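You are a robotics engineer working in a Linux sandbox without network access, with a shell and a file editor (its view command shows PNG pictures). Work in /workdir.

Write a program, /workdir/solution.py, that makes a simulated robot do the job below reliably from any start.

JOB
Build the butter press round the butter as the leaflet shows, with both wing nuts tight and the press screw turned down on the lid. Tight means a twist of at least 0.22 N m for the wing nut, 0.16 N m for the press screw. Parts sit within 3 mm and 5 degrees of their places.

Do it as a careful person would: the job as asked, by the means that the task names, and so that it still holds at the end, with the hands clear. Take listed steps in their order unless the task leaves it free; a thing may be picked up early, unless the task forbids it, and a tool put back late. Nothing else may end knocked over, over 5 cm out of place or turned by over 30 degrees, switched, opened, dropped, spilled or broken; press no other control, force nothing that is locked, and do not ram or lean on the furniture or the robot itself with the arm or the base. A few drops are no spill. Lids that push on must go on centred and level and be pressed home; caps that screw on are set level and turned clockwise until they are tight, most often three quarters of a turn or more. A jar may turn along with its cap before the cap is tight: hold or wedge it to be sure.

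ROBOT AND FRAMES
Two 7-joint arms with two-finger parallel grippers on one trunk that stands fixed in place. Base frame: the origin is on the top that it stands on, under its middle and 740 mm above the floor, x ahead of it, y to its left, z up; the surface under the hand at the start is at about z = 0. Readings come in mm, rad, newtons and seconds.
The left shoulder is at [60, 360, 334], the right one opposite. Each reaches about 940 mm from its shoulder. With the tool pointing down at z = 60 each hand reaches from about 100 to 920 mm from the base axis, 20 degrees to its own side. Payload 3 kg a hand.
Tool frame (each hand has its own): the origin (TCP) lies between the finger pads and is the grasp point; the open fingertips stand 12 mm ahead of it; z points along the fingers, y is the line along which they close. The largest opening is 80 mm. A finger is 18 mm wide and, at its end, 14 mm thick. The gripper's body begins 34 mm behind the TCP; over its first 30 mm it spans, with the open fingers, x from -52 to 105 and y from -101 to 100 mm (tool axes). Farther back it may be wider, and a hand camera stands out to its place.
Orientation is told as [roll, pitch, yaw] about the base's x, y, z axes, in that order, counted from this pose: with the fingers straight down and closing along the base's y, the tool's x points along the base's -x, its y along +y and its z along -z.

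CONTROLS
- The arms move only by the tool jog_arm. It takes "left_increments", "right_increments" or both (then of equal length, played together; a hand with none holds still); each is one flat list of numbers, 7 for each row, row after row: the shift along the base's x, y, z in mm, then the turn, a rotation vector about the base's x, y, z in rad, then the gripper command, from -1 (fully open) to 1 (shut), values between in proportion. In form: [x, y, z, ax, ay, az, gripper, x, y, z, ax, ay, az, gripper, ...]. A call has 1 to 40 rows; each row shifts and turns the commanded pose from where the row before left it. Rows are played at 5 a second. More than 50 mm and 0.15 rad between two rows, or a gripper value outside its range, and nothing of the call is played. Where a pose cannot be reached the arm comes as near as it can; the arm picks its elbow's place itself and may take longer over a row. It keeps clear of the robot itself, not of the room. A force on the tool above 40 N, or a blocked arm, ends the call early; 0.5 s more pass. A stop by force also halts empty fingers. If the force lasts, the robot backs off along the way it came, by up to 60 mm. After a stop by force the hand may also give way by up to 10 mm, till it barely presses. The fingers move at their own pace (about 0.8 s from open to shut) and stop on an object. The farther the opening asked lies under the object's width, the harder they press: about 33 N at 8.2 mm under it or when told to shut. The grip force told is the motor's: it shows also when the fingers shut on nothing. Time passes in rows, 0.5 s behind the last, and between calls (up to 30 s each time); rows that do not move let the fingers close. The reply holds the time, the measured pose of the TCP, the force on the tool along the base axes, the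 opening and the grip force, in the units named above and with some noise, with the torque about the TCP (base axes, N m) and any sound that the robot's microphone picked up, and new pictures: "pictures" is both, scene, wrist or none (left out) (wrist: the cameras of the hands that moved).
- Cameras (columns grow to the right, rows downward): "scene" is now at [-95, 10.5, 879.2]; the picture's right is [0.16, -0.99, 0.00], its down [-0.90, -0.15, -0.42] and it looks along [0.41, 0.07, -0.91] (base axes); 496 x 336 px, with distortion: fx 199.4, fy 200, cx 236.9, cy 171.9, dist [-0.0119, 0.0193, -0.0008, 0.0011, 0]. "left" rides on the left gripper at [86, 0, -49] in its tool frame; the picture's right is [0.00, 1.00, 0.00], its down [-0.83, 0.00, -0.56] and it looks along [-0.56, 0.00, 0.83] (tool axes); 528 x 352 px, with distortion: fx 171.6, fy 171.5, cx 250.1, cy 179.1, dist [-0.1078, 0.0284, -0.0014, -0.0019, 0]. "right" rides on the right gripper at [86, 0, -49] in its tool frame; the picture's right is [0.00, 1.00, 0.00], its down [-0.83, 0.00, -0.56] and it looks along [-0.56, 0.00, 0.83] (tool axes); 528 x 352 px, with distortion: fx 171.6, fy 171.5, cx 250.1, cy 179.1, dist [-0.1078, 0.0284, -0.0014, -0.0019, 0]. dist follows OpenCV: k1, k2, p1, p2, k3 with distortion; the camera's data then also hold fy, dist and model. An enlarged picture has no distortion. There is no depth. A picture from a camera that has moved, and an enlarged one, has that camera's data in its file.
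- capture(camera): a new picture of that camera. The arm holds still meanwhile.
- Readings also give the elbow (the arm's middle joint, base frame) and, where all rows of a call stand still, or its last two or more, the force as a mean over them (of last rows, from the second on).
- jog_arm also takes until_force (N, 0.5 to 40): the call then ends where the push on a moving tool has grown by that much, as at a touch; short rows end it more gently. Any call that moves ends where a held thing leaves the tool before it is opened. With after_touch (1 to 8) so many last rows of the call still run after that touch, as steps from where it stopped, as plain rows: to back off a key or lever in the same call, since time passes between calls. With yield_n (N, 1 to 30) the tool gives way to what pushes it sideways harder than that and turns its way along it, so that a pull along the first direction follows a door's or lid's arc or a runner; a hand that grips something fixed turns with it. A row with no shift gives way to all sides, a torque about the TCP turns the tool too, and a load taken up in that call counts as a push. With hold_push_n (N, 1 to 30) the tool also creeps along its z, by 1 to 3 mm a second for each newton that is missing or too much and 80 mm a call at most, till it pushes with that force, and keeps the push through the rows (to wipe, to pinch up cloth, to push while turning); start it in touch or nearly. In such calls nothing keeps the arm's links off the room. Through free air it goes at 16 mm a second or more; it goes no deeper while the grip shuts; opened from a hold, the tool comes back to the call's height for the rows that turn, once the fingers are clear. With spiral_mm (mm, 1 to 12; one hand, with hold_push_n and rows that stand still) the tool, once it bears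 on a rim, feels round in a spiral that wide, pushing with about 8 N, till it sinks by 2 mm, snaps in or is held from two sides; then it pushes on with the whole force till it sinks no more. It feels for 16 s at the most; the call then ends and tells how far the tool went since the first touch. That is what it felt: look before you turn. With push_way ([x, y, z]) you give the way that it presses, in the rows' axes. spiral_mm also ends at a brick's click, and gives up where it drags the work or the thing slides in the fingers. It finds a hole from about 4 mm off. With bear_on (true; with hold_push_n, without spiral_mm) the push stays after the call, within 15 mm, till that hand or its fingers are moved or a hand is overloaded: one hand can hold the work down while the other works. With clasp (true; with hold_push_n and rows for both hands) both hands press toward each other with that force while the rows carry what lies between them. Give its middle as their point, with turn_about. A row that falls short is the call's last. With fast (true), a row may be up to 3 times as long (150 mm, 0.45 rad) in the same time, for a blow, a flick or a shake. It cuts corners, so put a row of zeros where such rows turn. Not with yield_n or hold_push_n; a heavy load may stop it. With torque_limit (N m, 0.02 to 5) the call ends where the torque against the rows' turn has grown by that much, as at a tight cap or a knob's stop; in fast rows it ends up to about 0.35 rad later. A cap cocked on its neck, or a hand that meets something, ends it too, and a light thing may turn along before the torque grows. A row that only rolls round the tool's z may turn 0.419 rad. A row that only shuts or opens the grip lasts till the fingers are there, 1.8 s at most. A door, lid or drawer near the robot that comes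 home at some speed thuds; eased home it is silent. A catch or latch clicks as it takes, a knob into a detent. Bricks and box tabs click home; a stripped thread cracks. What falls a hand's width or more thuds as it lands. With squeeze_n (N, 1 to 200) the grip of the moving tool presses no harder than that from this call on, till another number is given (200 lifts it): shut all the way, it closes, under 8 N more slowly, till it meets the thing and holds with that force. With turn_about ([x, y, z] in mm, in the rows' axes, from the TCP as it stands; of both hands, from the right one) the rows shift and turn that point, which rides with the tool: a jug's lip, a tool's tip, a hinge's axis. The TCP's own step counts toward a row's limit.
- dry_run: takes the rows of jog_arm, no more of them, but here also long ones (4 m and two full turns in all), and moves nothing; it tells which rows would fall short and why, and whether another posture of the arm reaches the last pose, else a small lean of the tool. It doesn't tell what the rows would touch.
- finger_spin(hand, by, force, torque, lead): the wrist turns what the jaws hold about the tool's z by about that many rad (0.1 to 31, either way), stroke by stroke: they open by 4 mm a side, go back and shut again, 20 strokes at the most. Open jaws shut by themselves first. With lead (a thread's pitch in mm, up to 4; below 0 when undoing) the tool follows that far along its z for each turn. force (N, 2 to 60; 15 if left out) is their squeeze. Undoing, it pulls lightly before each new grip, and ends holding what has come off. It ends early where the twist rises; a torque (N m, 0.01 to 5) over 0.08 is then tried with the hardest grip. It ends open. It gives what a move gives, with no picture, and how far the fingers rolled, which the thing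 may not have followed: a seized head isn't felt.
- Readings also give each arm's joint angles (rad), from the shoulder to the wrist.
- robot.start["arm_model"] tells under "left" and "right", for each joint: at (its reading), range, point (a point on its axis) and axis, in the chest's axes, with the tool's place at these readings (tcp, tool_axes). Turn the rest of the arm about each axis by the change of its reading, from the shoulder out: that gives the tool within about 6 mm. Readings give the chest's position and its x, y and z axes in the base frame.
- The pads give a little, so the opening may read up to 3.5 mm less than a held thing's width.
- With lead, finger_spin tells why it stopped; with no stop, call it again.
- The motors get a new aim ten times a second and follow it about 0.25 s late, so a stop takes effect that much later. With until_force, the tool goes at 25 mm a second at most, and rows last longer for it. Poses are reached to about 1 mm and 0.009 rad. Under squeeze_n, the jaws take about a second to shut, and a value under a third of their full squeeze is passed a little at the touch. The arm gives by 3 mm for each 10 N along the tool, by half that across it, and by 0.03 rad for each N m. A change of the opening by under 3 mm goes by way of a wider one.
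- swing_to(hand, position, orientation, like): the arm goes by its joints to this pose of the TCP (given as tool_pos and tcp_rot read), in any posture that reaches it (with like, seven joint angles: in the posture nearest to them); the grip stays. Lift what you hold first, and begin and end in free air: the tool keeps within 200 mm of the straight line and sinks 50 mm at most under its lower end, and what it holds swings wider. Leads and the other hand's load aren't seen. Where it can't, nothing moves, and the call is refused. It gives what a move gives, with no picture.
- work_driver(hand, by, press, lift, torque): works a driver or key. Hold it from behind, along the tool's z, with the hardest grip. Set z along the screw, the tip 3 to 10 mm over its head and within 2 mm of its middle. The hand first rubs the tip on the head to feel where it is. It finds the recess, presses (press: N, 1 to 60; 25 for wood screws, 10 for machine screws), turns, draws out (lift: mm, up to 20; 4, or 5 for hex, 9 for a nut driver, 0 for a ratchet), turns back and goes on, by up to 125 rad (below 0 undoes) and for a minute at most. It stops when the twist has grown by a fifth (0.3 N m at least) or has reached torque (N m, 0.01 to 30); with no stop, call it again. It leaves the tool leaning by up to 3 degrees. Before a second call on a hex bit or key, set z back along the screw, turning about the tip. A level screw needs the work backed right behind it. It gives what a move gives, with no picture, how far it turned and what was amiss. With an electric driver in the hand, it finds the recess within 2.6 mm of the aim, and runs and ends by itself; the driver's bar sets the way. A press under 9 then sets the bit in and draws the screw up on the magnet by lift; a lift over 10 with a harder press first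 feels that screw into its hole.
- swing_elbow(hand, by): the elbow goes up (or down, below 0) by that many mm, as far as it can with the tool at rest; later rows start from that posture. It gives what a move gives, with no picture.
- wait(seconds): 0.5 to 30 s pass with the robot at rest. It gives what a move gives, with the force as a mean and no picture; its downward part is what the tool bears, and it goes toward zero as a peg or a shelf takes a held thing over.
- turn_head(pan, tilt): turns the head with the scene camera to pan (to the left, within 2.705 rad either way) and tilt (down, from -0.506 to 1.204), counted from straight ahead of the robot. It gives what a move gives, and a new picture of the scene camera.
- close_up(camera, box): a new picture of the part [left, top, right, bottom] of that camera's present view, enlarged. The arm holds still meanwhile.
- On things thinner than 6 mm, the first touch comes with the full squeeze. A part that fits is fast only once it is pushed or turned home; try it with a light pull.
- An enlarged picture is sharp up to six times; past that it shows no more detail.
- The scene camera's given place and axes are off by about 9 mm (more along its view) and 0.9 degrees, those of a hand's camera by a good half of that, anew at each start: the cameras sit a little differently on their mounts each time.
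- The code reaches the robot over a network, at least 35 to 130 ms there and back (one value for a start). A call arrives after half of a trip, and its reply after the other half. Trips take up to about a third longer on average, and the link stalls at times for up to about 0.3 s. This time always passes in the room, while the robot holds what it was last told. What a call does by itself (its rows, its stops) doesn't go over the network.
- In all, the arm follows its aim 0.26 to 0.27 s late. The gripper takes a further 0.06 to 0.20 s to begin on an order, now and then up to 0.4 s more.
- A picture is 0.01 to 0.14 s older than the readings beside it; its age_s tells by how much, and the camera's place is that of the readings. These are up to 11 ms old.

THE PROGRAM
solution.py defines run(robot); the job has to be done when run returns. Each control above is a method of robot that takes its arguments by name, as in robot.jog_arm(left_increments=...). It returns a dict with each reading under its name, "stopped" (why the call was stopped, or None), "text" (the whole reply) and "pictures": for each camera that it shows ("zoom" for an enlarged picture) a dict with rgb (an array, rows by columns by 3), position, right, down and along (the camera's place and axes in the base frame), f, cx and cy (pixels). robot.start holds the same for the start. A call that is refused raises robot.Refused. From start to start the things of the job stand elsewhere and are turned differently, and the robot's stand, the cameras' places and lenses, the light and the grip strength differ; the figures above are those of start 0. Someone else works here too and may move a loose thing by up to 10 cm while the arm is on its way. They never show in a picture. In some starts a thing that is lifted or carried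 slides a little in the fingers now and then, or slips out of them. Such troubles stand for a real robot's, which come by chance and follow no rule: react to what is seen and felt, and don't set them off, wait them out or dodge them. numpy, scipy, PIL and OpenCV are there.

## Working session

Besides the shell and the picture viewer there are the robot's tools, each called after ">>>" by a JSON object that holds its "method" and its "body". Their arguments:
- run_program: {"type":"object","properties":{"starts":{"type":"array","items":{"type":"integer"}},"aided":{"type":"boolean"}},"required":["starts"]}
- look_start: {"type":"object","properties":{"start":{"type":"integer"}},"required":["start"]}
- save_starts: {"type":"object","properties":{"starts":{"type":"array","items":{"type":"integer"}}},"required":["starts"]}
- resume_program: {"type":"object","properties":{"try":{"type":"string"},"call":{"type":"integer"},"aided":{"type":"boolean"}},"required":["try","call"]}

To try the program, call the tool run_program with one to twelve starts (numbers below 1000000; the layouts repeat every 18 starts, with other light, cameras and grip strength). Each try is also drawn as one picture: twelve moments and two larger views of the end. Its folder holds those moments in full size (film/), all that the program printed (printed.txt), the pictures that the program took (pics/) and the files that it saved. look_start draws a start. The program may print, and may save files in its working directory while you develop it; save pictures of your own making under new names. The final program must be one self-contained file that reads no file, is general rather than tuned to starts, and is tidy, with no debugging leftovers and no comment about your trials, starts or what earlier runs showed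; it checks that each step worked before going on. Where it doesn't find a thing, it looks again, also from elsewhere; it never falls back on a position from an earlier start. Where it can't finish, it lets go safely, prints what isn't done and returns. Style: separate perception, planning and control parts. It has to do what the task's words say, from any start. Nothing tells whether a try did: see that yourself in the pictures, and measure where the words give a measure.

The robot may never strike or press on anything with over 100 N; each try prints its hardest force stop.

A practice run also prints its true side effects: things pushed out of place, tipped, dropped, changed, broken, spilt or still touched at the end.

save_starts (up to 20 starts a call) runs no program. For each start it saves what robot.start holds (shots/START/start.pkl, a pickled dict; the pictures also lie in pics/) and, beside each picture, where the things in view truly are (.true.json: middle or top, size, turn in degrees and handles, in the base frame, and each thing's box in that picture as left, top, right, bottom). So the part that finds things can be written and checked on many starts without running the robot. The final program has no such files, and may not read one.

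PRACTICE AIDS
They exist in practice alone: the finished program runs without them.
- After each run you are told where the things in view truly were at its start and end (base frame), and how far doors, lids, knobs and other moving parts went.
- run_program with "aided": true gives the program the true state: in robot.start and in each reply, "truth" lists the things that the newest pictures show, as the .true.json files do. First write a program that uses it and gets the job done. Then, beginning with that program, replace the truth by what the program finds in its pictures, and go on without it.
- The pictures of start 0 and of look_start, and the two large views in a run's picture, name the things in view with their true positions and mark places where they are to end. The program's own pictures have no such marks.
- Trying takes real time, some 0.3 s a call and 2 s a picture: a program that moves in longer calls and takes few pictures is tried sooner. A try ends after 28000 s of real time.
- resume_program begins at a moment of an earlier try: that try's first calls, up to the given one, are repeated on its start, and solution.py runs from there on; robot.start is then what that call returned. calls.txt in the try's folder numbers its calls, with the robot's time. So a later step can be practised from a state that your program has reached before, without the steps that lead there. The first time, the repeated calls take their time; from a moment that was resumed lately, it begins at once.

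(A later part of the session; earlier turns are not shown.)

```bash
cd /workdir; cat src/d_planning.py
```

```text
# ======================================================================================
# Planning
# ======================================================================================

READY_HEIGHT = 330.0    # an empty hand swings from place to place at this height
LOOK_HEIGHT = 70.0      # the hand looks at a part from this far above its grasp
HOVER_HEIGHT = 9.0      # and at the seat with the part this far above all that it could touch
RELEASE_GAP = 7.0       # how much wider than a part the fingers open to let it go
TURNING_OPENING = 56.0  # they open this far to pass round a wing nut or the knob
EASY, FAIR, DESPERATE = 6, 12, 25       # costs of plans
ROW = 40.0, 0.13        # the longest shift and turn of one row
WORK_AREA = (100, 600), (-420, 540)     # where parts may be set down
MOULD = Shape().solid(span(80), span(50), (TOP, RIM + 20))
TRUNK = Thing("trunk", Shape().cylinder(0, 0, 40, (0, 900))
              .cylinder(60, 360, 52, (0, 420)).cylinder(60, -360, 52, (0, 420)))
WALL = Thing("wall", Shape().solid((700, 900), span(1500), (0, 900)))       # behind the leaflets
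ARM_FEET = Thing("feet", Shape().solid((-100, 140), (260, 460), (0, 60)).solid((-100, 140), (-460, -260), (0, 60)))


@dataclass(eq=False)
class Grip:
    """A way to hold a part, or to set the fingertips on top of it in order to drag it along."""
    width: float            # its thickness between the pads
    floor: float            # the height on it down to which the fingertips may reach
    depth: float            # how far it must rise from where it stands, and the fingers over it
    headings: tuple         # of the hand; at zero the fingers close along the part's y
    offsets: tuple = (0,)
    tilts: tuple = (0,)
    gap: float = 16         # how much wider than the part the fingers open to take it
    squeeze: float = 200
    drags: bool = False

    @property
    def opening(self):
        return self.width + self.gap

    def grasps(self):
        """Tool poses in the part's frame, each with a cost that favours the upright and central ones."""
        for yaw, offset, tilt in itertools.product(self.headings, self.offsets, self.tilts):
            height = self.floor + 12 * np.cos(tilt) + 9.5 * abs(np.sin(tilt))
            yield abs(offset - 8 * tilt) / 12 + 3 * abs(tilt), turn(z=yaw) @ shift(offset, 0, height) @ turn(y=tilt) @ DOWN

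    def upright_grasps(self):
        cheapest = min(cost for cost, _ in self.grasps())
        return [grasp for cost, grasp in self.grasps() if cost < cheapest + 0.01][:4]


@dataclass(eq=False)
class Step:
    """One step of the leaflet: where its parts go on the board, and how they are handled."""
    name: str
    seats: list
    entry: float            # how far over its seat the part comes clear
    grip: Grip
    aside: tuple = None     # the grips for moving it to a handier spot first
    push: float = 12
    lead_in: float = None   # how far over its seat it meets what guides it, if that is less than entry
    thread: float = 0       # how far over its seat a threaded part comes to rest when it is set on
    pitch: float = 0
    torque: float = 0       # what it is tightened to

    def __post_init__(self):
        self.lead_in = self.lead_in or self.entry
        self.aside = (self.grip,) if self.aside is None else self.aside

    def goals(self, press, seats):
        """The poses in which the part fills one of the seats."""
        period = np.pi / 4 if self.thread else KINDS[self.name].period
        return [press.pose @ seat @ turn(z=yaw) for seat in seats for yaw in np.arange(0, 6.2, period)]


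ALONG, ACROSS, AROUND = (0, np.pi), span(np.pi / 2), tuple(np.arange(12) * np.pi / 6)
TILTS = 0, 0.15, 0.3, 0.45, 0.6, 0.75
BAR_GRIP = Grip(34, 8.5, 18, ALONG, range(-75, 76, 15), (0, 0.25, 0.5), gap=9)
STEPS = {step.name: step for step in [
    Step("plate", [shift(z=TOP - 6)], 6, Grip(53, 8.5, 15, ALONG, (-20, -10, 0, 10, 20), TILTS[:5]), push=8,
         aside=(Grip(14, 18, 10, AROUND, (0, -14), gap=0, drags=True), Grip(53, 4, 18, ALONG, (-20, 0, 20), TILTS[:4]))),
    Step("butter", [shift(z=TOP + 12)], 2, Grip(48, 14, 30, ALONG, (-20, -10, 0, 10), TILTS[:5], squeeze=14),
         aside=(Grip(48, 14, 30, ALONG, (-10, 0, 10, 20, 30), TILTS + (0.85,), squeeze=14),), push=3),
    Step("side", [shift(0, -34.5, TOP - 10), shift(0, 34.5, TOP - 10) @ turn(z=np.pi)], 64,
         Grip(14, 64.5, 18, ALONG, (0,), TILTS[:4]), lead_in=10),
    Step("end", [shift(x, 0, TOP) for x in span(56.5)], 64, Grip(13, 54.5, 22, ACROSS, (0, 5, 10, 15, 20), TILTS[2:5])),
    Step("clamp", [shift(x, 0, RIM - 29) for x in span(70.5)], 29,
         Grip(13, 29.8, 12, ACROSS, (15, 20, 25, 30, 35), TILTS[:5]),
         aside=(Grip(13, 28, 14, ACROSS, (-20, 0, 20, 40), TILTS),)),
    Step("lid", [shift(z=RIM - 12)], 14, Grip(24, 16, 22, AROUND, (0,), TILTS[:4]), push=6,
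         aside=(Grip(24, 16, 22, AROUND, (0,), TILTS),)),
    Step("crossbar", [shift(z=SHOULDER)], 32, BAR_GRIP,
         aside=(Grip(54, 20, 10, ACROSS, (0,), (0, -0.15), gap=0, drags=True), BAR_GRIP)),
    Step("nut", [shift(x, 0, SHOULDER + 20) for x in span(POST)], 12, Grip(17, 1.5, 25, ALONG),
         aside=(Grip(17, 1.5, 25, ALONG, (0,), TILTS + (0.85,)), Grip(41, 4, 22, ACROSS, (0,), TILTS + (0.85,))),
         push=4, thread=7.5, pitch=1.25, torque=0.32),
    Step("screw", [shift(z=RIM + 22)], 36, Grip(40.5, 53, 22, AROUND[::3]), aside=(),
         push=4, thread=17, pitch=4, torque=0.26),
]}


def raised(pose, height):
    return shift(z=height) @ pose


def camera_over(target, distance, yaw, pitch, camera):
    """The tool pose from which a hand's camera, whose pose in the tool is given, looks at a point."""
    pose = turn(z=yaw) @ turn(y=pitch) @ DOWN
    return shift(*(target - apply(pose @ camera, [0, 0, distance]))) @ pose


def hand_heading(tool):
    return float(np.arctan2(-tool[0, 1], tool[1, 1]))


def path(start, end, extra_turns=0, row=ROW, eased=True):
    """Row by row from one tool pose to another; the heading changes the short way, plus whole turns."""
    spin = wrap(hand_heading(end) - hand_heading(start)) + 2 * np.pi * extra_turns
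    tip = rotation_vector(inverse(turn(z=spin) @ start) @ end)
    way = end[:3, 3] - start[:3, 3]
    length = max(norm(way) / row[0], (np.hypot(spin, norm(tip)) + abs(tip[2])) / row[1], 1e-3)
    shares = np.linspace(0, 1, int(np.ceil(length * (1.57 if eased else 1))) + 1)[1:]
    poses = []
    for share in (1 - np.cos(np.pi * shares)) / 2 if eased else shares:
        poses.append(turn(z=share * spin) @ start @ turn(*share * tip))
        poses[-1][:3, 3] = start[:3, 3] + share * way
    return poses


def stroke(start, axis, angle, drop=0.0, row=0.13):
    """Row by row a turn about an upright axis through a point, sinking evenly by drop."""
    shares = np.linspace(0, 1, int(np.ceil(abs(angle) / row)) + 1)[1:]
    return [raised(turn_about(axis, share * angle) @ start, -share * drop) for share in shares]


class Obstacles:
    """Things as oriented boxes, to measure how far something keeps from them."""

    def __init__(self, things):
        self.kit = [thing for thing in things if thing is not TRUNK]
        boxes = [thing.shape.hull_boxes() for thing in things]
        self.centres = np.vstack([apply(thing.pose, box.mean(1)) for thing, box in zip(things, boxes)])
        self.halves = np.vstack([(box[:, 1] - box[:, 0]) / 2 for box in boxes])
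        self.axes = np.vstack([[thing.pose[:3, :3].T] * len(box) for thing, box in zip(things, boxes)])

    def clearance(self, shape, pose):
        """A lower bound on the gap, by separating axes; below zero they overlap."""
        boxes, own = shape.hull_boxes(), pose[:3, :3].T
        crossed = np.cross(own[None, :, None], self.axes[:, None]).reshape(-1, 9, 3)
        ways = unit(np.concatenate([np.broadcast_to(own, self.axes.shape), self.axes, crossed], axis=1))
        apart = np.abs(ways @ apply(pose, boxes.mean(1)).T - ways @ self.centres[:, :, None])
        apart -= np.abs(ways @ own.T) @ (boxes[:, 1] - boxes[:, 0]).T / 2
        apart -= np.abs(ways @ self.axes.transpose(0, 2, 1)) @ self.halves[:, :, None]
        return float(np.where(np.abs(ways).sum(2, keepdims=True) > 0.5, apart, -np.inf).max(1).min())


def is_clear(poses, loads, obstacles, gap=14):
    """loads are the shapes that move with the tool, each with its pose in the tool's frame."""
    return all(obstacles.clearance(shape, pose @ place) > gap for pose in poses for shape, place in loads)


@dataclass
class Route:
    """Tool poses row by row, the joint angles at their end, and the least room that the joints had."""
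    poses: list
    joints: np.ndarray
    room: float = np.inf


class Arm:
    """The kinematics of one arm."""

    ROOM = 0.1          # how far, in rad, moves should keep from the joints' ends
    STRETCHED = 0.55    # joint 4 when the arm is as good as straight
    WRIST = 210, 88     # from the TCP back to the last link, and from there across to the wrist
    FOLDED = 240        # the wrist keeps this far from the shoulder where it has the choice

    def __init__(self, model, chest):
        self.zero, self.limits = np.array(model["at"]), np.array(model["range"], float)
        self.limits[3, 0] = self.STRETCHED
        self.points, self.axes = np.array(model["point"]) + chest, unit(np.array(model["axis"]))
        self.tool = shift(*np.add(model["tcp"], chest))
        self.tool[:3, :3] = Rotation.from_matrix(np.transpose(model["tool_axes"])).as_matrix()
        self.neighbour = self.points[0] * [1, -1, 1]        # the other shoulder
        self.descents = {}

    def chain(self, joints):
        """The tool's pose, and a point and the direction of each joint's axis."""
        links = np.tile(np.eye(4), (7, 1, 1))
        links[:, :3, :3] = Rotation.from_rotvec(self.axes * (joints - self.zero)[:, None]).as_matrix()
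        links[:, :3, 3] = self.points - np.einsum("kij,kj->ki", links[:, :3, :3], self.points)
        links = np.array(list(itertools.accumulate(links, np.matmul)))
        points = np.einsum("kij,kj->ki", links[:, :3, :3], self.points) + links[:, :3, 3]
        return links[-1] @ self.tool, points, np.einsum("kij,kj->ki", links[:, :3, :3], self.axes)

    def forward(self, joints):
        """The tool's pose, and its Jacobian."""
        pose, points, axes = self.chain(joints)
        return pose, np.hstack([np.cross(axes, pose[:3, 3] - points), axes]).T

    def forearm(self, joints):
        """The pose at the wrist whose y is the axis of joint 6 and whose z points along the forearm."""
        _, points, axes = self.chain(joints)
        pose, along = shift(*points[5]), axes[4] * np.sign(axes[4] @ (points[5] - points[3]))
        pose[:3, :3] = np.transpose([np.cross(axes[5], along), axes[5], along])
        return pose

    def follow(self, route, poses):
        """The route carried on through these poses with the least joint motion; joints rest at their ends."""
        joints, room, weights = route.joints, route.room, np.array([1, 1, 1, 300, 300, 300])
        for target in poses + poses[-1:]:
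            pose, jacobian = self.forward(joints)
            jacobian, error = jacobian * weights[:, None], difference(pose, target) * weights
            step, free = np.zeros(7), np.ones(7, bool)
            for _ in range(2):
                part = jacobian * free
                wish = joints + step + part.T @ np.linalg.solve(part @ part.T + 25 * np.eye(6), error - jacobian @ step)
                step, free = wish.clip(*self.limits.T) - joints, wish == wish.clip(*self.limits.T)
                if free.all():
                    break
            joints = joints + step
            room = min(room, (np.abs(self.limits.T - joints).min(0) * [1, 1, 1, 2, 1, 1, 0.6]).min())
            if norm(error - jacobian @ step) > 3 or np.abs(step).max() > 0.6:
                return Route(route.poses + poses, joints, -1)
        return Route(route.poses + poses, joints, room)

    def posture(self, pose):
        """A route that consists of this pose alone, reached with the elbow straight up."""
        way = pose[:3, 3] - self.points[0]
        joints = np.array([self.axes[0, 2] * np.arctan2(way[1], way[0]), 0, 0, 1.9, 0, 1.2, 0])
        spin = np.sign(self.axes[6, 2]) * (hand_heading(pose) - hand_heading(self.forward(joints)[0]))
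        joints[6] = self.limits[6].mean() + wrap(spin - self.limits[6].mean())
        route = self.follow(Route([], joints), path(self.forward(joints)[0], pose, row=(70, 0.3), eased=False))
        return Route([pose], route.joints, route.room)

    def fold(self, pose):
        """How far the wrist is from the shoulder."""
        way = apply(inverse(pose), self.points[0]) + [0, 0, self.WRIST[0]]
        return np.hypot(way[2], np.hypot(*way[:2]) - self.WRIST[1])

    def berth(self, pose):
        """How much nearer the hand may come to the other arm's column, which is wider at the top."""
        gap = np.linalg.norm(apply(pose, HAND_OUTLINE)[:, :2] - self.neighbour[:2], axis=1).min()
        return gap - np.interp(pose[2, 3], (110, 210), (98, 150))

    def outward(self, pose, least=FOLDED):
        """The pose moved, if need be, till the arm need not fold too much and keeps clear of the other."""
        for _ in range(8):
            lack, source = max((least - self.fold(pose), self.points[0]), (-self.berth(pose), self.neighbour),
                               key=lambda pair: pair[0])
            if lack < 0.3:
                break
            pose = shift(*lack * unit((pose[:3, 3] - source) * [1, 1, 0])) @ pose
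        return pose

    def leg(self, start, end, extra_turns=0):
        """A path that bends round the shoulder where the straight one would come too near it."""
        least, poses = min(self.FOLDED, self.fold(start), self.fold(end)), [start]
        for pose in path(start, end, extra_turns):
            bent = self.outward(pose, least)
            too_far = norm(bent[:3, 3] - poses[-1][:3, 3]) > ROW[0] + 5
            poses += path(poses[-1], bent, eased=False) if too_far else [bent]
        return poses[1:]

    def through(self, route, waypoints):
        """The route carried on through waypoints, turning whichever way round the wrist can."""
        for end in waypoints:
            start = route.poses[-1]
            if route.room < 0 or np.allclose(start, end, atol=1e-4):
                continue
            options = [self.follow(route, self.leg(start, end))]
            wrist = options[0].joints[6] - self.limits[6].mean()
            if abs(wrist) > np.ptp(self.limits[6]) / 2 - 3 * self.ROOM:
                options.append(self.follow(route, self.leg(start, end, -np.sign(wrist * self.axes[6, 2]))))
            route = max(options, key=lambda option: option.room)
        return route

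    def over(self, pose, height):
        return self.outward(raised(pose, height - pose[2, 3]))

    def ready(self, pose):
        """High above a pose, but well in front of the trunk and the shoulders."""
        return self.over(shift(max(380 - pose[0, 3], 0)) @ pose, READY_HEIGHT)

    def round_shoulder(self, start, end):
        """The stops that divide a wide swing round the shoulder into short ones."""
        shoulder = self.points[0] * [1, 1, 0]
        first, last = (np.arctan2(pose[1, 3] - shoulder[1], pose[0, 3] - shoulder[0]) for pose in (start, end))
        ways = np.linspace(first, last, int(abs(last - first) / 1.3) + 2)[1:-1]
        return [shift(*shoulder) @ turn(z=way) @ shift(480, 0, 420) @ DOWN for way in ways]

    def way_down(self, pose, depth):
        """Waypoints from the ready pose: above all things, where the hand looks, and plumb down to the pose."""
        look = self.outward(raised(pose, max(LOOK_HEIGHT, depth)))
        return [self.over(pose, max(look[2, 3], 210)), look, raised(pose, depth), pose]

    def leeway(self, pose, depth):
        """A quick test: by how much the pose is neither too near a shoulder nor too far from its own."""
        above = raised(pose, depth)
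        return min(735 - self.fold(pose), self.fold(above) - 195, 1.5 * self.berth(above))

    def descent(self, pose, depth):
        key = (pose.round(3) + 0).tobytes(), depth
        if key not in self.descents:
            self.descents[key] = (self.through(self.posture(self.ready(pose)), self.way_down(pose, depth))
                                  if self.leeway(pose, depth) > 0 else Route([pose], self.zero, -1))
        return self.descents[key]

    def reluctance(self, pose):
        """A cost that leaves each side of the table to its own arm, and keeps the hand from the other's foot."""
        return -pose[1, 3] / self.points[0, 1] + (max(45 - self.berth(pose), 0) / 14) ** 2

    def transit(self, route, end, loads, obstacles):
        """The route carried on to a pose: up, across at a clear height, and down; or None."""
        start = route.poses[-1]
        lowest = max(start[2, 3], end[2, 3])
        for by_middle in False, True:
            levels = (level for level in np.arange(lowest, max(lowest, 340) + 1, 20)
                      if is_clear(self.crossing(start, end, level, by_middle, row=(50, 0.6)), loads, obstacles))
            for level in itertools.islice(levels, 3):
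                over = self.crossing(start, end, level, by_middle, row=(np.inf, np.inf))
                climb = self.through(route, over[:1])
                across = self.through(climb, over[1:])
                whole = self.through(across, [end])
                stretches = ((whole.poses[len(route.poses):len(climb.poses)], 1),
                             (whole.poses[len(climb.poses):len(across.poses):2], 10),
                             (whole.poses[len(across.poses):], 1))
                if whole.room >= 0 and all(is_clear(poses, loads, obstacles, gap) for poses, gap in stretches):
                    return whole
        return None

    def crossing(self, start, end, level, by_middle, row):
        """Poses on a level way from above one pose to above another; the hand may turn over the table's middle."""
        over = [self.over(start, level), self.over(end, level)]
        if by_middle:
            over[1:1] = [shift(400, 0, level) @ shift(*-pose[:3, 3]) @ pose for pose in over]
        return over[:1] + [pose for a, b in zip(over, over[1:]) for pose in path(a, b, row=row, eased=False)]


@dataclass(eq=False)
class Plan:
    """Which hand takes which part how, and to which pose."""
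    cost: float
    hand: "Hand"
    part: Thing
    grip: Grip
    grasp: np.ndarray       # the tool in the part's frame
    goal: np.ndarray        # the part in the base frame
    step: Step = None       # None if the part only goes aside
    route: Route = None     # from the ready pose to the goal
    crossing: list = None   # the stretch of it from above the part to above the goal
    held: np.ndarray = None     # once it is taken: the part in the tool's frame
    origin: np.ndarray = None   # and where it stood

    @property
    def hover(self):
        """How far over its goal the part is brought."""
        return HOVER_HEIGHT + (self.step.entry if self.step else 0)

    def posture(self):
        """What the plans have in common that take a part with the arm in much the same way."""
        return self.hand, *(self.part.pose[:2, 3] / 20).round(), *self.grasp[:3, :3].round(2).flat

    def pull(self):
        """Row by row the fingers drag the part to its goal."""
        return path(self.part.pose @ self.grasp, self.goal @ self.grasp, row=(5, 0.04), eased=False)


def crowding(tool, opening, obstacles):
    """What it costs that the hand comes near other things in this pose."""
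    body = obstacles.clearance(HAND_BODY, tool)
    fingers = obstacles.clearance(finger_shape(opening), tool) if body > 2.5 else 0
    return np.inf if fingers < 0.3 else (max(13 - body, 0) / 4) ** 2 + max(2.5 - fingers, 0) ** 2 / 2


def plan_route(plan, obstacles):
    """The whole way of a plan from the ready pose to the part's goal, or None."""
    arm, grip, pick, place = plan.hand.arm, plan.grip, plan.part.pose @ plan.grasp, plan.goal @ plan.grasp
    route, empty = arm.descent(pick, grip.depth), [(hand_shape(grip.opening), shift())]
    if route.room < 0:
        return None
    loads = [(hand_shape(grip.width), shift()), (plan.part.shape, inverse(plan.grasp))]
    if grip.drags:
        whole = arm.follow(route, plan.pull())
        if not is_clear(plan.pull()[::-2], loads, obstacles, min(obstacles.clearance(loads[1][0], plan.part.pose), 2) - 0.1):
            return None
    else:
        arrival = arm.descent(place, plan.hover)
        if arrival.room >= 0 and plan.step and plan.step.thread:
            arrival = arm.follow(arrival, stroke(place, plan.goal[:3, 3], -np.pi - 0.3, row=0.4))
        if arrival.room < 0:
            return None
        lifted = arm.through(route, [raised(pick, grip.depth)])
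        across = arm.transit(lifted, raised(place, plan.hover), loads, obstacles)
        plan.crossing = across and across.poses[len(lifted.poses) - 1:]
        whole = across and arm.through(across, [place])
    if not whole or whole.room < 0 or not is_clear(route.poses[::2], empty, obstacles, gap=-0.5):
        return None
    forearms = [arm.forearm(route.joints), arm.forearm(whole.joints)]
    return whole if is_clear(forearms, [(FOREARM, shift())], Obstacles(obstacles.kit), gap=4) else None


def plan_moves(grip, parts, goals, hands, scene, step=None, dearest=25):
    """Ways to bring one of the parts to one of the goals, which come with costs; the best first.

    The costly tests are put off till a plan is the cheapest one left.
    """
    def rate_goal(plan):
        return crowding(plan.goal @ plan.grasp, grip.width + RELEASE_GAP, obstacles[plan.part])

    def rate_route(plan):
        plan.route = plan_route(plan, obstacles[plan.part])
        if not plan.route:
            return np.inf
        return 4 * max(1 - plan.route.room / Arm.ROOM, 0) + max(len(plan.route.poses) - 70, 0) / 40

    queue, obstacles = [], {part: Obstacles([thing for thing in scene if thing is not part]) for part in parts}
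    for part, hand, (cost, grasp) in itertools.product(parts, hands, grip.grasps()):
        pick = part.pose @ grasp
        if hand.arm.leeway(pick, grip.depth) > 0:
            cost += hand.arm.reluctance(pick) + crowding(pick, grip.opening, obstacles[part])
            for extra, goal in goals if cost < dearest else []:
                total = cost + extra + abs(wrap(heading(goal) - heading(part.pose))) / 6
                plan = Plan(total, hand, part, grip, grasp, goal, step)
                queue.append((total, len(queue), plan, [rate_route, rate_goal]))
    heapq.heapify(queue)
    while queue and queue[0][0] < dearest:
        _, number, plan, tests = heapq.heappop(queue)
        if tests:
            plan.cost += tests.pop()(plan)
            heapq.heappush(queue, (plan.cost, number, plan, tests))
        else:
            yield plan


def plan_fittings(step, parts, goals, hands, scene, dearest):
    return plan_moves(step.grip, parts, [(0, goal) for goal in goals], hands, scene, step, dearest)


def awkwardness(grip, pose, hands, obstacles):
    """A quick estimate of what it costs to take a part that stands in this pose with an upright hand."""
    costs = []
    for grasp in grip.upright_grasps:
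        tool = pose @ grasp
        cost = min(hand.arm.reluctance(tool) + (max(70 - hand.arm.leeway(tool, grip.depth), 0) / 20) ** 2 for hand in hands)
        costs.append(cost + crowding(tool, grip.opening + 2, obstacles) if cost < FAIR else np.inf)
    return min(costs)


def handy_spots(step, part, hands, scene, dragged, count=60):
    """Poses on the table, each with a cost, where the part stands free and is easier to take."""
    obstacles, spots, (low, high) = Obstacles(scene), [], np.array(WORK_AREA).T
    if dragged:
        grid = itertools.product(*(np.arange(-99, 100, 9) + at for at in part.pose[:2, 3]), (0, -0.15, 0.15, -0.4, 0.4))
    else:
        grid = itertools.product(*(np.arange(*ends, 24) for ends in WORK_AREA), (0, -0.2, 0.2, -0.8, 0.8, -1.6, 1.6))
    for x, y, yaw in grid:
        pose = shift(x, y) @ turn(z=heading(part.pose) + yaw)
        distance = norm((pose - part.pose)[:2, 3])
        corners = apply(pose, part.shape.corners())[:, :2]
        if (corners > low).all() and (corners < high).all() and distance < 420:
            gap = obstacles.clearance(part.shape, pose)
            if gap > 3:
                cost = awkwardness(step.grip, pose, hands, obstacles) + max(20 - gap, 0) / 8
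                spots.append((cost + distance / 80, pose))
    chosen, dearest = [], min(awkwardness(step.grip, part.pose, hands, obstacles) + 2, FAIR)
    for cost, pose in sorted(spots, key=lambda pair: pair[0]):
        if cost < dearest and len(chosen) < count and all(norm((pose - other) @ [40, 0, 0, 1]) > 25 for _, other in chosen):
            chosen.append((cost, pose))
    return chosen


def plan_detours(step, part, goals, hands, scene, later=()):
    """Ways to move a part aside to where a hand can take it on to a goal, also with the later things about.

    A part that must not touch the table is set down askew on its seat instead.
    """
    future, plans, served = [thing for thing in scene if thing is not part] + list(later), [], {}
    for dragged, grips in itertools.groupby(step.aside, key=lambda grip: grip.drags):
        spots = ([(abs(yaw) + abs(x) / 25, goal @ shift(x) @ turn(z=yaw)) for goal in goals
                  for x in (-25, 0, 25) for yaw in (-0.8, -0.55, 0, 0.55, 0.8)] if step.name == "butter"
                 else handy_spots(step, part, hands, future, dragged))
        plans += [plan_moves(grip, [part], spots, hands, scene, dearest=DESPERATE) for grip in grips]
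    for plan in heapq.merge(*plans, key=lambda plan: plan.cost):
        if id(plan.goal) not in served:
            moved = part.at(plan.goal)
            served[id(plan.goal)] = next(plan_fittings(step, [moved], goals, hands, future + [moved], FAIR), None)
        if served[id(plan.goal)]:
            yield plan
```

```bash
cd /workdir; cat src/e_control.py
```

```text
# ======================================================================================
# Control
# ======================================================================================

class Trouble(Exception):
    """A step did not go as planned; it may be tried again."""


class Blocked(Trouble):
    """The arm did not get where it was sent."""


class Dropped(Trouble):
    """The held part left the fingers."""


class Hand:
    """One arm with its gripper and its camera.

    The robot takes steps, not poses, so aim keeps count of the pose that the hand was last sent to.
    A stop makes that count unsure; doubt is its variance, against that of the hand's arrivals.
    """

    def __init__(self, robot, side):
        self.robot, self.side, self.sign = robot, side, 1 if side == "left" else -1
        self.arm = Arm(robot.start["arm_model"][side], np.array(robot.start["chest position"]))
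        self.read(robot.start)
        self.aim, self.doubt, self.opening = self.pose, 1.0, 80.0
        self.mount = Thing("camera mount", None)
        self.lens = robot.start["pictures"][side]
        self.camera = inverse(self.pose) @ View(self.lens, self.mount).stated
        self.front = shift(480, self.sign * 300, 400) @ DOWN
        self.rest = shift(-60, self.sign * 880, 420) @ turn(z=self.sign * 1.8) @ DOWN

    def read(self, reply):
        self.pose = shift(*reply[f"{self.side}_tool_pos"])
        self.pose[:3, :3] = Rotation.from_euler("xyz", reply[f"{self.side}_tcp_rot"]).as_matrix() @ DOWN[:3, :3]
        self.joints = np.array(reply[f"{self.side}_joint angles"])
        self.width = reply[f"{self.side}_grip_width"]
        self.force = np.array(reply[f"{self.side}_force"])
        self.torque = np.array(reply[f"{self.side}_ft_torque"])

    def here(self):
        return Route([self.aim], self.joints)

    def increments(self, poses):
        rows = [[*difference(a, b), 1 - self.opening / 40] for a, b in zip([self.aim] + poses, poses)]
        return {f"{self.side}_increments": np.ravel(rows).tolist()}

    def can_follow(self, route):
        """Asks the robot whether it could go this way."""
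        poses = route.poses[::-int(np.ceil(len(route.poses) / 40))][::-1]
        try:
            text = self.robot.dry_run(**self.increments(poses))["text"]
        except self.robot.Refused:
            return True     # too long to be asked in one piece; each move is still checked as it ends
        note('dry', text[:200] if "every row" not in text else 'ok')  # DEBUG
        return "every row is in reach" in text

    def lose_count(self):
        self.aim, self.doubt = self.pose, 6.0

    def play(self, poses, **options):
        """Goes through the poses, one a row. Tells why the move was stopped, or None."""
        for first in range(0, len(poses), 40):
            batch = poses[first:first + 40]
            try:
                reply = self.robot.jog_arm(**self.increments(batch), **options)
            except self.robot.Refused as refusal:
                raise Trouble(f"a move was refused ({refusal})") from None
            self.read(reply)
            self.aim = batch[-1]
            self.reply = reply  # DEBUG
            if reply["stopped"]:
                "row's line" in reply["stopped"] or note('stop', reply["stopped"], self.pose[:3, 3], self.force, self.torque)  # DEBUG
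                self.lose_count()
                if "left the tool" in reply["stopped"]:
                    raise Dropped("the part slipped out of the fingers")
                return reply["stopped"]
        return None

    def travel(self, poses):
        """A move through free air, which must arrive. Where it arrives sets the aim right."""
        for _ in range(2):
            end = poses[-1]
            if self.play(poses + [end]):
                raise Blocked("the hand met something on its way")
            error, trust = difference(end, self.pose), self.doubt / (self.doubt + 1)
            if norm(error[:3]) > 3 or norm(error[3:]) > .02: note('off', error, self.doubt, self.joints)  # DEBUG
            if norm(error[:3]) > 12 or norm(error[3:]) > 0.1:
                self.lose_count()
                raise Blocked("the arm fell short")
            if norm(error[:3]) > 3.5 or norm(error[3:]) > 0.025:
                trust = 0.85
            self.aim, self.doubt = advance(end, trust * error), trust + 0.02
            if trust * norm(error[:3]) < 1:
                return
            poses = path(self.aim, end)

    def go(self, pose):
        self.travel(path(self.aim, pose))

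    def go_by(self, *waypoints):
        """Goes through waypoints, bending round the shoulder and turning the way that the wrist can."""
        self.travel(self.arm.through(self.here(), waypoints).poses[1:] or [self.aim])

    def try_swing(self, pose):
        angles = Rotation.from_matrix((pose @ DOWN)[:3, :3]).as_euler("xyz")
        try:
            reply = self.robot.swing_to(hand=self.side, position=pose[:3, 3].tolist(), orientation=angles.tolist(),
                                        like=self.arm.posture(pose).joints.tolist())
        except self.robot.Refused:
            note('refused', self.side, self.pose[:3, 3], pose[:3, 3])  # DEBUG
            return False
        self.read(reply)
        self.aim, self.doubt = pose, 0.2
        if np.abs(self.joints - self.arm.posture(pose).joints).max() > .3: note('swing', self.side, difference(self.pose, pose), self.joints - self.arm.posture(pose).joints)  # DEBUG
        if reply["stopped"]:
            note('swing stopped', reply["stopped"], self.pose[:3, 3], self.joints)  # DEBUG
            self.lose_count()
            raise Blocked("the hand met something on its way")
        return True

    def withdraw(self):
        """Takes the hand up to where it can swing; if the other arm is in the way, it first draws back from it."""
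        for _ in range(4):
            try:
                return self.go_by(self.arm.over(self.aim, max(self.aim[2, 3], 210)), self.arm.ready(self.aim))
            except Blocked:
                self.play(path(self.aim, shift(*35 * unit((self.front - self.aim)[:2, 3])) @ self.aim))
        raise Blocked("the arm is stuck")

    def swing(self, pose):
        """Takes the empty hand to a pose high up, with the arm in its usual posture; tells whether it could."""
        if self.pose[2, 3] < READY_HEIGHT - 10:
            self.withdraw()
        for stop in self.arm.round_shoulder(self.aim, pose):
            self.try_swing(stop)
        return self.try_swing(pose) or self.try_swing(self.front) and self.try_swing(pose)

    def retire(self):
        """Takes the hand out of the other one's way."""
        if norm(self.pose[:3, 3] - self.rest[:3, 3]) > 20:
            self.swing(self.rest)

    def touch(self, pose, force, row=4.0):
        """Goes slowly and straight toward a pose; tells whether it met something on the way."""
        start, way, doubt = self.aim, difference(self.aim, pose), self.doubt
        stopped = self.play(path(start, pose, row=(row, 0.05), eased=False), until_force=force)
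        if stopped and "on the row's line" in stopped:
            on_line = advance(start, way * (difference(start, self.pose)[:3] @ way[:3]) / (way[:3] @ way[:3]))
            if norm(difference(on_line, self.pose)[:3]) < 2:
                self.aim, self.doubt = on_line, doubt + 1
        return bool(stopped)

    def bear(self, poses, force):
        """Goes through the poses while the fingertips keep pressing on what is under them."""
        self.play([self.aim] * 3 + poses, hold_push_n=force, push_way=[0, 0, -1])
        self.lose_count()

    def rise(self, height):
        """Goes gently straight up."""
        self.travel(path(self.aim, raised(self.aim, height), row=(8, 0.1)))

    def set_opening(self, opening, **options):
        self.opening = float(np.clip(opening, 0, 80))
        if self.play([self.aim], **options):
            self.play([self.aim], **options)

    def twist(self, axis, drop, torque, row):
        """Turns half a turn clockwise about an upright axis; tells whether it ended early, at this torque.

        Once the work resists, the hand goes on by small steps and measures at rest.
        """
        start = self.aim
        if not self.play(stroke(start, axis, -np.pi, drop, row), torque_limit=torque / 2):
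            return False
        done = np.pi / 2 - wrap(hand_heading(self.aim) - hand_heading(start) + np.pi / 2)
        for _ in np.arange(done, np.pi + 0.25, 0.04):
            self.play(stroke(self.aim, axis, -0.04) * 3)
            note('  creep', wrap(hand_heading(self.pose) - hand_heading(start)), self.torque, self.force, self.width)  # DEBUG
            if self.torque[2] > torque:
                return True
        return False

    def look(self, points):
        """An undistorted close-up that shows the points as large as can be."""
        local = apply(inverse(self.pose @ self.camera), points)
        rays = (local[:, :2] / local[:, 2:].clip(min=1)).clip(-1.6, 1.6)
        square = (rays ** 2).sum(1, keepdims=True).clip(max=2.5)
        k1, k2 = self.lens["dist"][:2]
        pixels = rays * (1 + k1 * square + k2 * square ** 2) * self.lens["f"] + [self.lens["cx"], self.lens["cy"]]
        whole = np.array(self.lens["rgb"].shape[1::-1], float)
        low, high = pixels.min(0).clip(0, whole), pixels.max(0).clip(0, whole)
        size = whole * np.clip(((high - low) / whole).max(), 1 / 6, 1)
        corner = ((low + high - size) / 2).clip(0, whole - size)
        reply = self.robot.close_up(camera=self.side, box=np.r_[corner, corner + size].round().astype(int).tolist())
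        fingers = Thing("fingers", visible_hand(self.width), self.pose)
        return View(reply["pictures"]["zoom"], self.mount, [fingers])
```

```bash
cd /workdir; cat src/f_job.py
```

```text
# ======================================================================================
# The job
# ======================================================================================

ATTEMPTS = 5
MOUNT_PLAY = np.array([5, 5, 10, 0.012, 0.012, 0.012])      # how far a camera may sit from its stated pose
PRESS_PLAY = np.array([3, 3, 0.3, 0.002, 0.002, 0.03])
SEARCH = [(0, 0), (0, 0), (1.2, 0), (-1.2, 0), (0, 1.2), (0, -1.2), (1.3, 1.3), (-1.3, -1.3), (1.3, -1.3), (-1.3, 1.3),
          (2.4, 0), (-2.4, 0)]


class Job:
    """Keeps track of the things on the table and works through the leaflet."""

    def __init__(self, robot):
        self.hands = self.left, self.right = Hand(robot, "left"), Hand(robot, "right")
        self.press = None       # the board with all that is built on it
        self.things = []        # all else on the table
        self.plan = None        # the plan that is being carried out
        self.blocked = set()    # the postures that the robot did not reach
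        self.open_seats = {name: list(step.seats) for name, step in STEPS.items()}

    @property
    def scene(self):
        return [self.press, TRUNK, WALL] + self.things

    def others(self, part):
        return [thing for thing in self.scene if thing is not part]

    def parts(self, step):
        parts = [thing for thing in self.things if thing.name == step.name]
        if not parts:
            raise Trouble(f"the {step.name} was not found")
        return parts

    def goals(self, step):
        return step.goals(self.press, self.open_seats[step.name])

    def take_turn(self, hand):
        for other in self.hands:
            if other is not hand:
                other.retire()

    # ---- Looking over the table ----

    def overview(self, hand, x, y):
        """A view from high above a point of the table."""
        self.take_turn(hand)
        hand.swing(camera_over(np.array([x + 64, y, 0]), 440, 0, 0.596, hand.camera))
        hand.set_opening(80)
        return hand.look([(x + a, y + b, 0) for a in span(240) for b in span(340)])

    def calibrate(self):
        """Finds the board, and from views round it how the two cameras really sit."""
        views = []
        for hand in self.hands:
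            hand.go(hand.front)
        for hand in self.hands:
            views.append(self.overview(hand, 336, 60))
            self.press = self.press or detect([PlanView(views[-1])], "board", [], least=0.3)
            if not self.press:
                raise Trouble("the board was not found")
            middle = apply(self.press.pose, [0, 0, 40])
            for yaw, pitch in (-1.4, 0.45), (0.3, 0.05):
                hand.go(camera_over(middle, 300, hand.sign * yaw, pitch, hand.camera))
                views.append(hand.look(apply(self.press.pose, self.press.shape.corners())))
        loose = {self.press: ON_TABLE, self.left.mount: MOUNT_PLAY, self.right.mount: MOUNT_PLAY}
        fit(views, [self.press], loose, [self.press], 12)
        scores = [agreement([view], self.press, []) for view in views]
        note('calibrated', scores, [difference(shift(), hand.mount.pose) for hand in self.hands], self.press)  # DEBUG
        if min(scores) < 0.5:
            raise Trouble("the views of the board do not agree")

    def find_press(self, plan):
        if settle([plan.view], self.press, self.scene) < 0.5:
            board = detect([plan], "board", [], least=0.25)
            if not board:
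                raise Trouble("the press was not found")
            turns = round(wrap(heading(self.press.pose) - heading(board.pose)) / np.pi)
            self.press.pose = board.pose @ turn(z=turns * np.pi)
            note('press moved', settle([plan.view], self.press, []), self.press)  # DEBUG

    def survey(self):
        """Lists anew all that stands on the table."""
        plans = [PlanView(self.overview(*place)) for place in
                 ((self.right, 336, 60), (self.right, 336, -240), (self.left, 336, 360))]
        self.find_press(plans[0])
        found = [self.press] + [leaflet for plan in plans for leaflet in plan.leaflets()]
        found += [thing for thing in self.things if thing.kind and still_there(plans, thing, self.scene)]
        for name in list(KINDS)[1:]:
            for _ in range(len(self.open_seats.get(name, [name])) - sum(thing.name == name for thing in found)):
                thing = detect(plans, name, found)
                note('found' if not self.things else 'refound', name, thing)  # DEBUG
                found += [thing] if thing else []
        self.things = found[1:] + [box for plan in plans for box in plan.clutter(found + [ARM_FEET])]

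    # ---- Taking and carrying ----

    def get_ready(self, plans):
        """The first plan that the robot finds within its reach, with the hand swung to its beginning."""
        refused = set()
        for plan in plans:
            if plan.posture not in refused | self.blocked:
                self.take_turn(plan.hand)
                if plan.hand.swing(plan.route.poses[0]) and plan.hand.can_follow(plan.route):
                    note('plan', plan.part.name, plan.hand.side, 'fit' if plan.step else 'drag' if plan.grip.drags else 'carry', plan.cost, plan.grasp[:3, 3], lean(plan.grasp), plan.route.room, plan.goal[:2, 3])  # DEBUG
                    self.plan = plan
                    return plan
                refused.add(plan.posture)
                note('  no', plan.part.name, plan.hand.side, plan.cost, plan.grasp[:3, 3], lean(plan.grasp), plan.route.room)  # DEBUG
                if len(refused) > 5:
                    break
        return None

    def look_closely(self, hand, part, reach=5):
        view = hand.look(part.surroundings(15 + reach))
        before = part.pose
        score = settle([view], part, self.scene, reach)
        note('close look', score, difference(before, part.pose)[:2], part, view)  # DEBUG
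        if score < part.kind.faintest or abs(wrap(heading(part.pose) - heading(before))) > 0.5:
            part.pose = before
            raise Trouble(f"the {part.name} is not where it was")

    def approach(self, plan):
        """Brings the open fingers over the part, after a close look at it."""
        hand, part = plan.hand, plan.part
        hand.opening = plan.grip.opening
        hand.go_by(*hand.arm.way_down(part.pose @ plan.grasp, plan.grip.depth)[:2])
        self.look_closely(hand, part)
        hand.go_by(raised(part.pose @ plan.grasp, plan.grip.depth))

    def pick(self, plan):
        """Takes the part, and lifts it."""
        hand, part, grip = plan.hand, plan.part, plan.grip
        self.approach(plan)
        if hand.touch(part.pose @ plan.grasp, 5):
            note('met', difference(part.pose @ plan.grasp, hand.pose), hand.force)  # DEBUG
            raise Trouble(f"the fingers met something beside the {part.name}")
        hand.set_opening(0, squeeze_n=grip.squeeze)
        note('gripped', hand.width, difference(hand.pose, part.pose @ plan.grasp)[:3])  # DEBUG
        if not -4.5 < hand.width - grip.width < 2.5:
            raise Trouble(f"the fingers did not get the {part.name}")
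        plan.held, plan.origin = inverse(hand.pose) @ part.pose, part.pose
        plan.held[1, 3] = inverse(plan.grasp)[1, 3]
        hand.rise(grip.depth)

    def carry(self, plan, back=False):
        way = plan.crossing[::-1] if back else plan.crossing
        plan.hand.travel(path(plan.hand.aim, way[0]) + way[1:])
        if plan.hand.width < plan.grip.width - 5:
            raise Dropped("the part slipped out of the fingers")

    def release(self, plan, opening=0):
        hand = plan.hand
        plan.part.pose, plan.held = hand.pose @ plan.held, None
        hand.set_opening(max(opening, hand.width + RELEASE_GAP, plan.grip.width + RELEASE_GAP))
        hand.rise(plan.grip.depth)
        hand.go_by(hand.arm.outward(raised(hand.aim, 40)))

    def set_down(self, plan, goal, height):
        """Lowers the held part from so high above a goal till it stands, and lets it go."""
        plan.hand.go(raised(goal @ inverse(plan.held), height))
        plan.hand.touch(raised(goal @ inverse(plan.held), -8), 4, row=2.5)
        note('set down', difference(goal, plan.hand.pose @ plan.held))  # DEBUG
        self.release(plan)
        plan.part.pose = levelled(plan.part.pose, goal[2, 3])

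    def drag(self, plan):
        """Sets the fingertips on the part, and slides it over the mat."""
        hand, part = plan.hand, plan.part
        self.approach(plan)
        if not hand.touch(raised(part.pose @ plan.grasp, -4), 2, row=2):
            raise Trouble(f"the {part.name} is not where it was")
        held = inverse(hand.pose) @ part.pose
        hand.bear(path(hand.aim, plan.goal @ inverse(held), row=(5, 0.04), eased=False), 5)
        part.pose = levelled(hand.pose @ held, part.pose[2, 3])
        note('dragged', difference(plan.goal, part.pose), hand.force)  # DEBUG
        hand.rise(plan.grip.depth)
        hand.go_by(hand.arm.outward(raised(hand.aim, LOOK_HEIGHT - plan.grip.depth)))

    def move_aside(self, step, later=()):
        """Moves one of the step's parts to where it is easier to take; tells whether there was a way."""
        plans = (plan_detours(step, part, self.goals(step), self.hands, self.scene, later) for part in self.parts(step))
        plan = self.get_ready(itertools.chain.from_iterable(plans))
        if not plan:
            return False
        if plan.grip.drags:
            self.drag(plan)
        else:
            self.pick(plan)
            self.carry(plan)
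            self.set_down(plan, plan.goal, plan.hover)
        self.look_closely(plan.hand, plan.part, reach=10)
        return True

    def clear_crossbar(self):
        """Takes the crossbar from behind the board while it can be had, if the mould will be in the hand's way."""
        step, later = STEPS["crossbar"], [Thing("mould", MOULD, self.press.pose)]
        for _ in range(4):
            if next(plan_fittings(step, self.parts(step), self.goals(step), self.hands, self.scene + later, EASY), None):
                return
            if not (self.move_aside(step, later) or self.move_aside(step)):
                return

    # ---- Fitting ----

    def sight(self, plan, seat, gripped, evidence):
        """Measures the held part and the press in one picture."""
        hand, part = plan.hand, plan.part
        part.pose = hand.pose @ gripped
        view = hand.look(np.vstack([part.surroundings(8), part.at(self.press.pose @ seat).surroundings(8),
                                    apply(self.press.pose, [(x, y, TOP) for x in span(80) for y in span(45)])]))
        before = self.press.pose  # DEBUG
        self.check_press(view)
        score = fit_held(view, part, self.scene, hand.pose, evidence)
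        note('sight', score, difference(before, self.press.pose)[:2], difference(gripped, inverse(hand.pose) @ part.pose), view, part)  # DEBUG
        plan.held = inverse(hand.pose) @ part.pose
        if score < part.kind.faintest or abs(rotation_vector(plan.held @ inverse(gripped))[1]) > 0.15:
            raise Trouble(f"the {part.name} has shifted in the fingers")

    def check_press(self, view):
        before = self.press.pose
        fit([view], [self.press], {self.press: PRESS_PLAY}, self.scene)
        score = agreement([view], self.press, self.scene)
        if score < .6: note('  press', score, view, self.press)  # DEBUG
        self.press.pose = levelled(self.press.pose, 0) if score > 0.35 else before
        if score <= 0.35:
            raise Trouble("the press is not where it was")

    def push_home(self, step, hand, home):
        """Lowers the held part from above its seat; tells whether it got there."""
        hand.go(raised(home, step.entry + 5))
        if step.entry > step.lead_in and hand.touch(raised(home, step.lead_in + 3), 4):
            note('insert early', difference(home, hand.pose), hand.force)  # DEBUG
            return False
        if not hand.touch(raised(home, step.lead_in - 5), step.push, row=1.5):
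            hand.touch(raised(home, -6), step.push, row=3)
        if step.thread + 1.2 < (hand.pose - home)[2, 3] < step.lead_in - 1:
            hand.touch(raised(home, -6), 1.5 * step.push, row=1.5)
        note('insert', difference(home, hand.pose), hand.force, hand.torque)  # DEBUG
        return (hand.pose - home)[2, 3] < step.thread + 1.8

    def insert(self, plan, seat):
        """Tries the part on its seat, and if it catches, a little beside it."""
        hand, step, gripped = plan.hand, plan.step, plan.held
        for offset, evidence in zip(SEARCH, itertools.cycle([0.11, 0.04])):
            self.sight(plan, seat, gripped, evidence)
            home = self.press.pose @ shift(*offset) @ seat @ inverse(plan.held)
            if self.push_home(step, hand, home):
                return
            hand.travel(path(hand.aim, raised(home, plan.hover), row=(8, 0.1)))
        raise Trouble(f"the {step.name} does not go in")

    def tighten(self, plan, seat):
        """Turns a threaded part down, half a turn to each grip, till it holds its torque."""
        hand, step = plan.hand, plan.step
        axis, lowest = (self.press.pose @ seat)[:3, 3], self.press.pose @ seat @ plan.grasp
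        for _ in range(int(2 * (step.thread + 5) / step.pitch) + 4):
            gap = (hand.pose @ plan.held)[2, 3] - axis[2]
            upright = lean(hand.aim) < 0.02
            tight = hand.twist(axis, step.pitch / 2 + 0.4, step.torque, 0.3 if upright and gap > 1 + step.pitch else 0.1)
            gap = (hand.pose @ plan.held)[2, 3] - axis[2]
            note('turn', tight, (hand.pose @ plan.held)[:3, 3] - axis, hand.force, hand.torque[2], hand.width)  # DEBUG
            if tight:
                return
            hand.set_opening(TURNING_OPENING)
            end = turn_about(axis, -np.pi) @ raised(lowest, max(gap, 1))
            hand.travel(path(hand.aim, end) + stroke(end, axis, np.pi, row=0.4))
            hand.set_opening(0)
            plan.held = inverse(hand.pose) @ shift(z=gap) @ self.press.pose @ seat
            if hand.width < plan.grip.width - 5:
                raise Dropped(f"the {step.name} came off")
        raise Trouble(f"the {step.name} does not get tight")

    def verify(self, plan, seat):
        hand, part = plan.hand, plan.part
        view = hand.look(self.press.surroundings(0))
        self.check_press(view)
        part.pose = self.press.pose @ seat
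        fit([view], [part], {part: np.array([3, 3, 3, 0.05, 0.05, 0.05])}, self.scene)
        note('verify', agreement([view], part, self.scene), difference(seat, inverse(self.press.pose) @ part.pose), view, part, self.press)  # DEBUG

    def choose(self, step):
        """A plan for the next part of a step; where there is no fair one, the part is moved aside first."""
        def fitting(dearest):
            return self.get_ready(plan_fittings(step, self.parts(step), self.goals(step), self.hands, self.scene, dearest))

        plan = fitting(FAIR)
        for _ in range(3):
            if plan or not self.move_aside(step):
                break
            plan = fitting(FAIR)
        plan = plan or fitting(DESPERATE)
        if not plan:
            raise Trouble(f"no hand can bring the {step.name} to its place")
        return plan

    def fit_part(self, step):
        plan = self.choose(step)
        seat = inverse(self.press.pose) @ plan.goal
        self.pick(plan)
        self.carry(plan)
        self.insert(plan, seat)
        if step.thread:
            self.plan = None
            self.tighten(plan, seat)
        self.release(plan, TURNING_OPENING if step.thread else 0)
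        self.verify(plan, seat)
        self.things.remove(plan.part)
        self.press.shape = self.press.shape.joined(plan.part.shape, seat)
        seats = self.open_seats[step.name]
        del seats[int(np.argmin([norm((other - seat)[:3, 3]) for other in seats]))]

    # ---- Working through the leaflet ----

    def put_back(self, plan):
        """Takes a held part back along the way that it came."""
        hand, way = plan.hand, plan.crossing
        nearest = int(np.argmin([norm(difference(hand.aim, pose) * [1, 1, 0.3, 100, 100, 100]) for pose in way]))
        hand.rise(max((way[nearest] - hand.aim)[2, 3], 1))
        hand.travel(path(hand.aim, way[nearest]) + way[nearest::-1])
        self.set_down(plan, plan.origin, plan.grip.depth)

    def back_off(self):
        """After trouble: puts a held part back, and frees the fingers."""
        plan, self.plan = self.plan, None
        if plan and plan.held is not None and plan.hand.width > plan.grip.width - 5:
            try:
                return self.put_back(plan)
            except Trouble:
                if plan.held is not None:
                    plan.hand.touch(raised(plan.hand.aim, -(plan.hand.aim @ plan.held)[2, 3] - 5), 4)
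        for hand in self.hands:
            if hand.pose[2, 3] < READY_HEIGHT - 10:
                if hand.opening < hand.width + 2:
                    hand.set_opening(hand.width + RELEASE_GAP)
                hand.play(path(hand.aim, raised(hand.aim, 40), row=(8, 0.1)))

    def persist(self, action, *arguments):
        """Tries an action, and after trouble again with a fresh look over the table."""
        for attempt in range(ATTEMPTS):
            try:
                if attempt and self.press:
                    self.survey()
                return action(*arguments)
            except Trouble as trouble:
                print(f"Trouble: {trouble}.")
                note('TROUBLE', str(trouble), [h.pose[:3, 3] for h in self.hands])  # DEBUG
                if isinstance(trouble, Blocked) and self.plan:
                    self.blocked.add(self.plan.posture)
                self.back_off()
        raise Trouble("it was tried too often")

    def work(self):
        if not self.press:
            self.persist(self.calibrate)
            self.survey()
        for step in STEPS.values():
            if step.name == "butter" and self.open_seats["butter"]:
                self.persist(self.clear_crossbar)
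            while self.open_seats[step.name]:
                checkpoint(self)  # DEBUG
                self.persist(self.fit_part, step)
        for hand in self.hands:
            hand.retire()


def run(robot):
    Job(robot).work()
```

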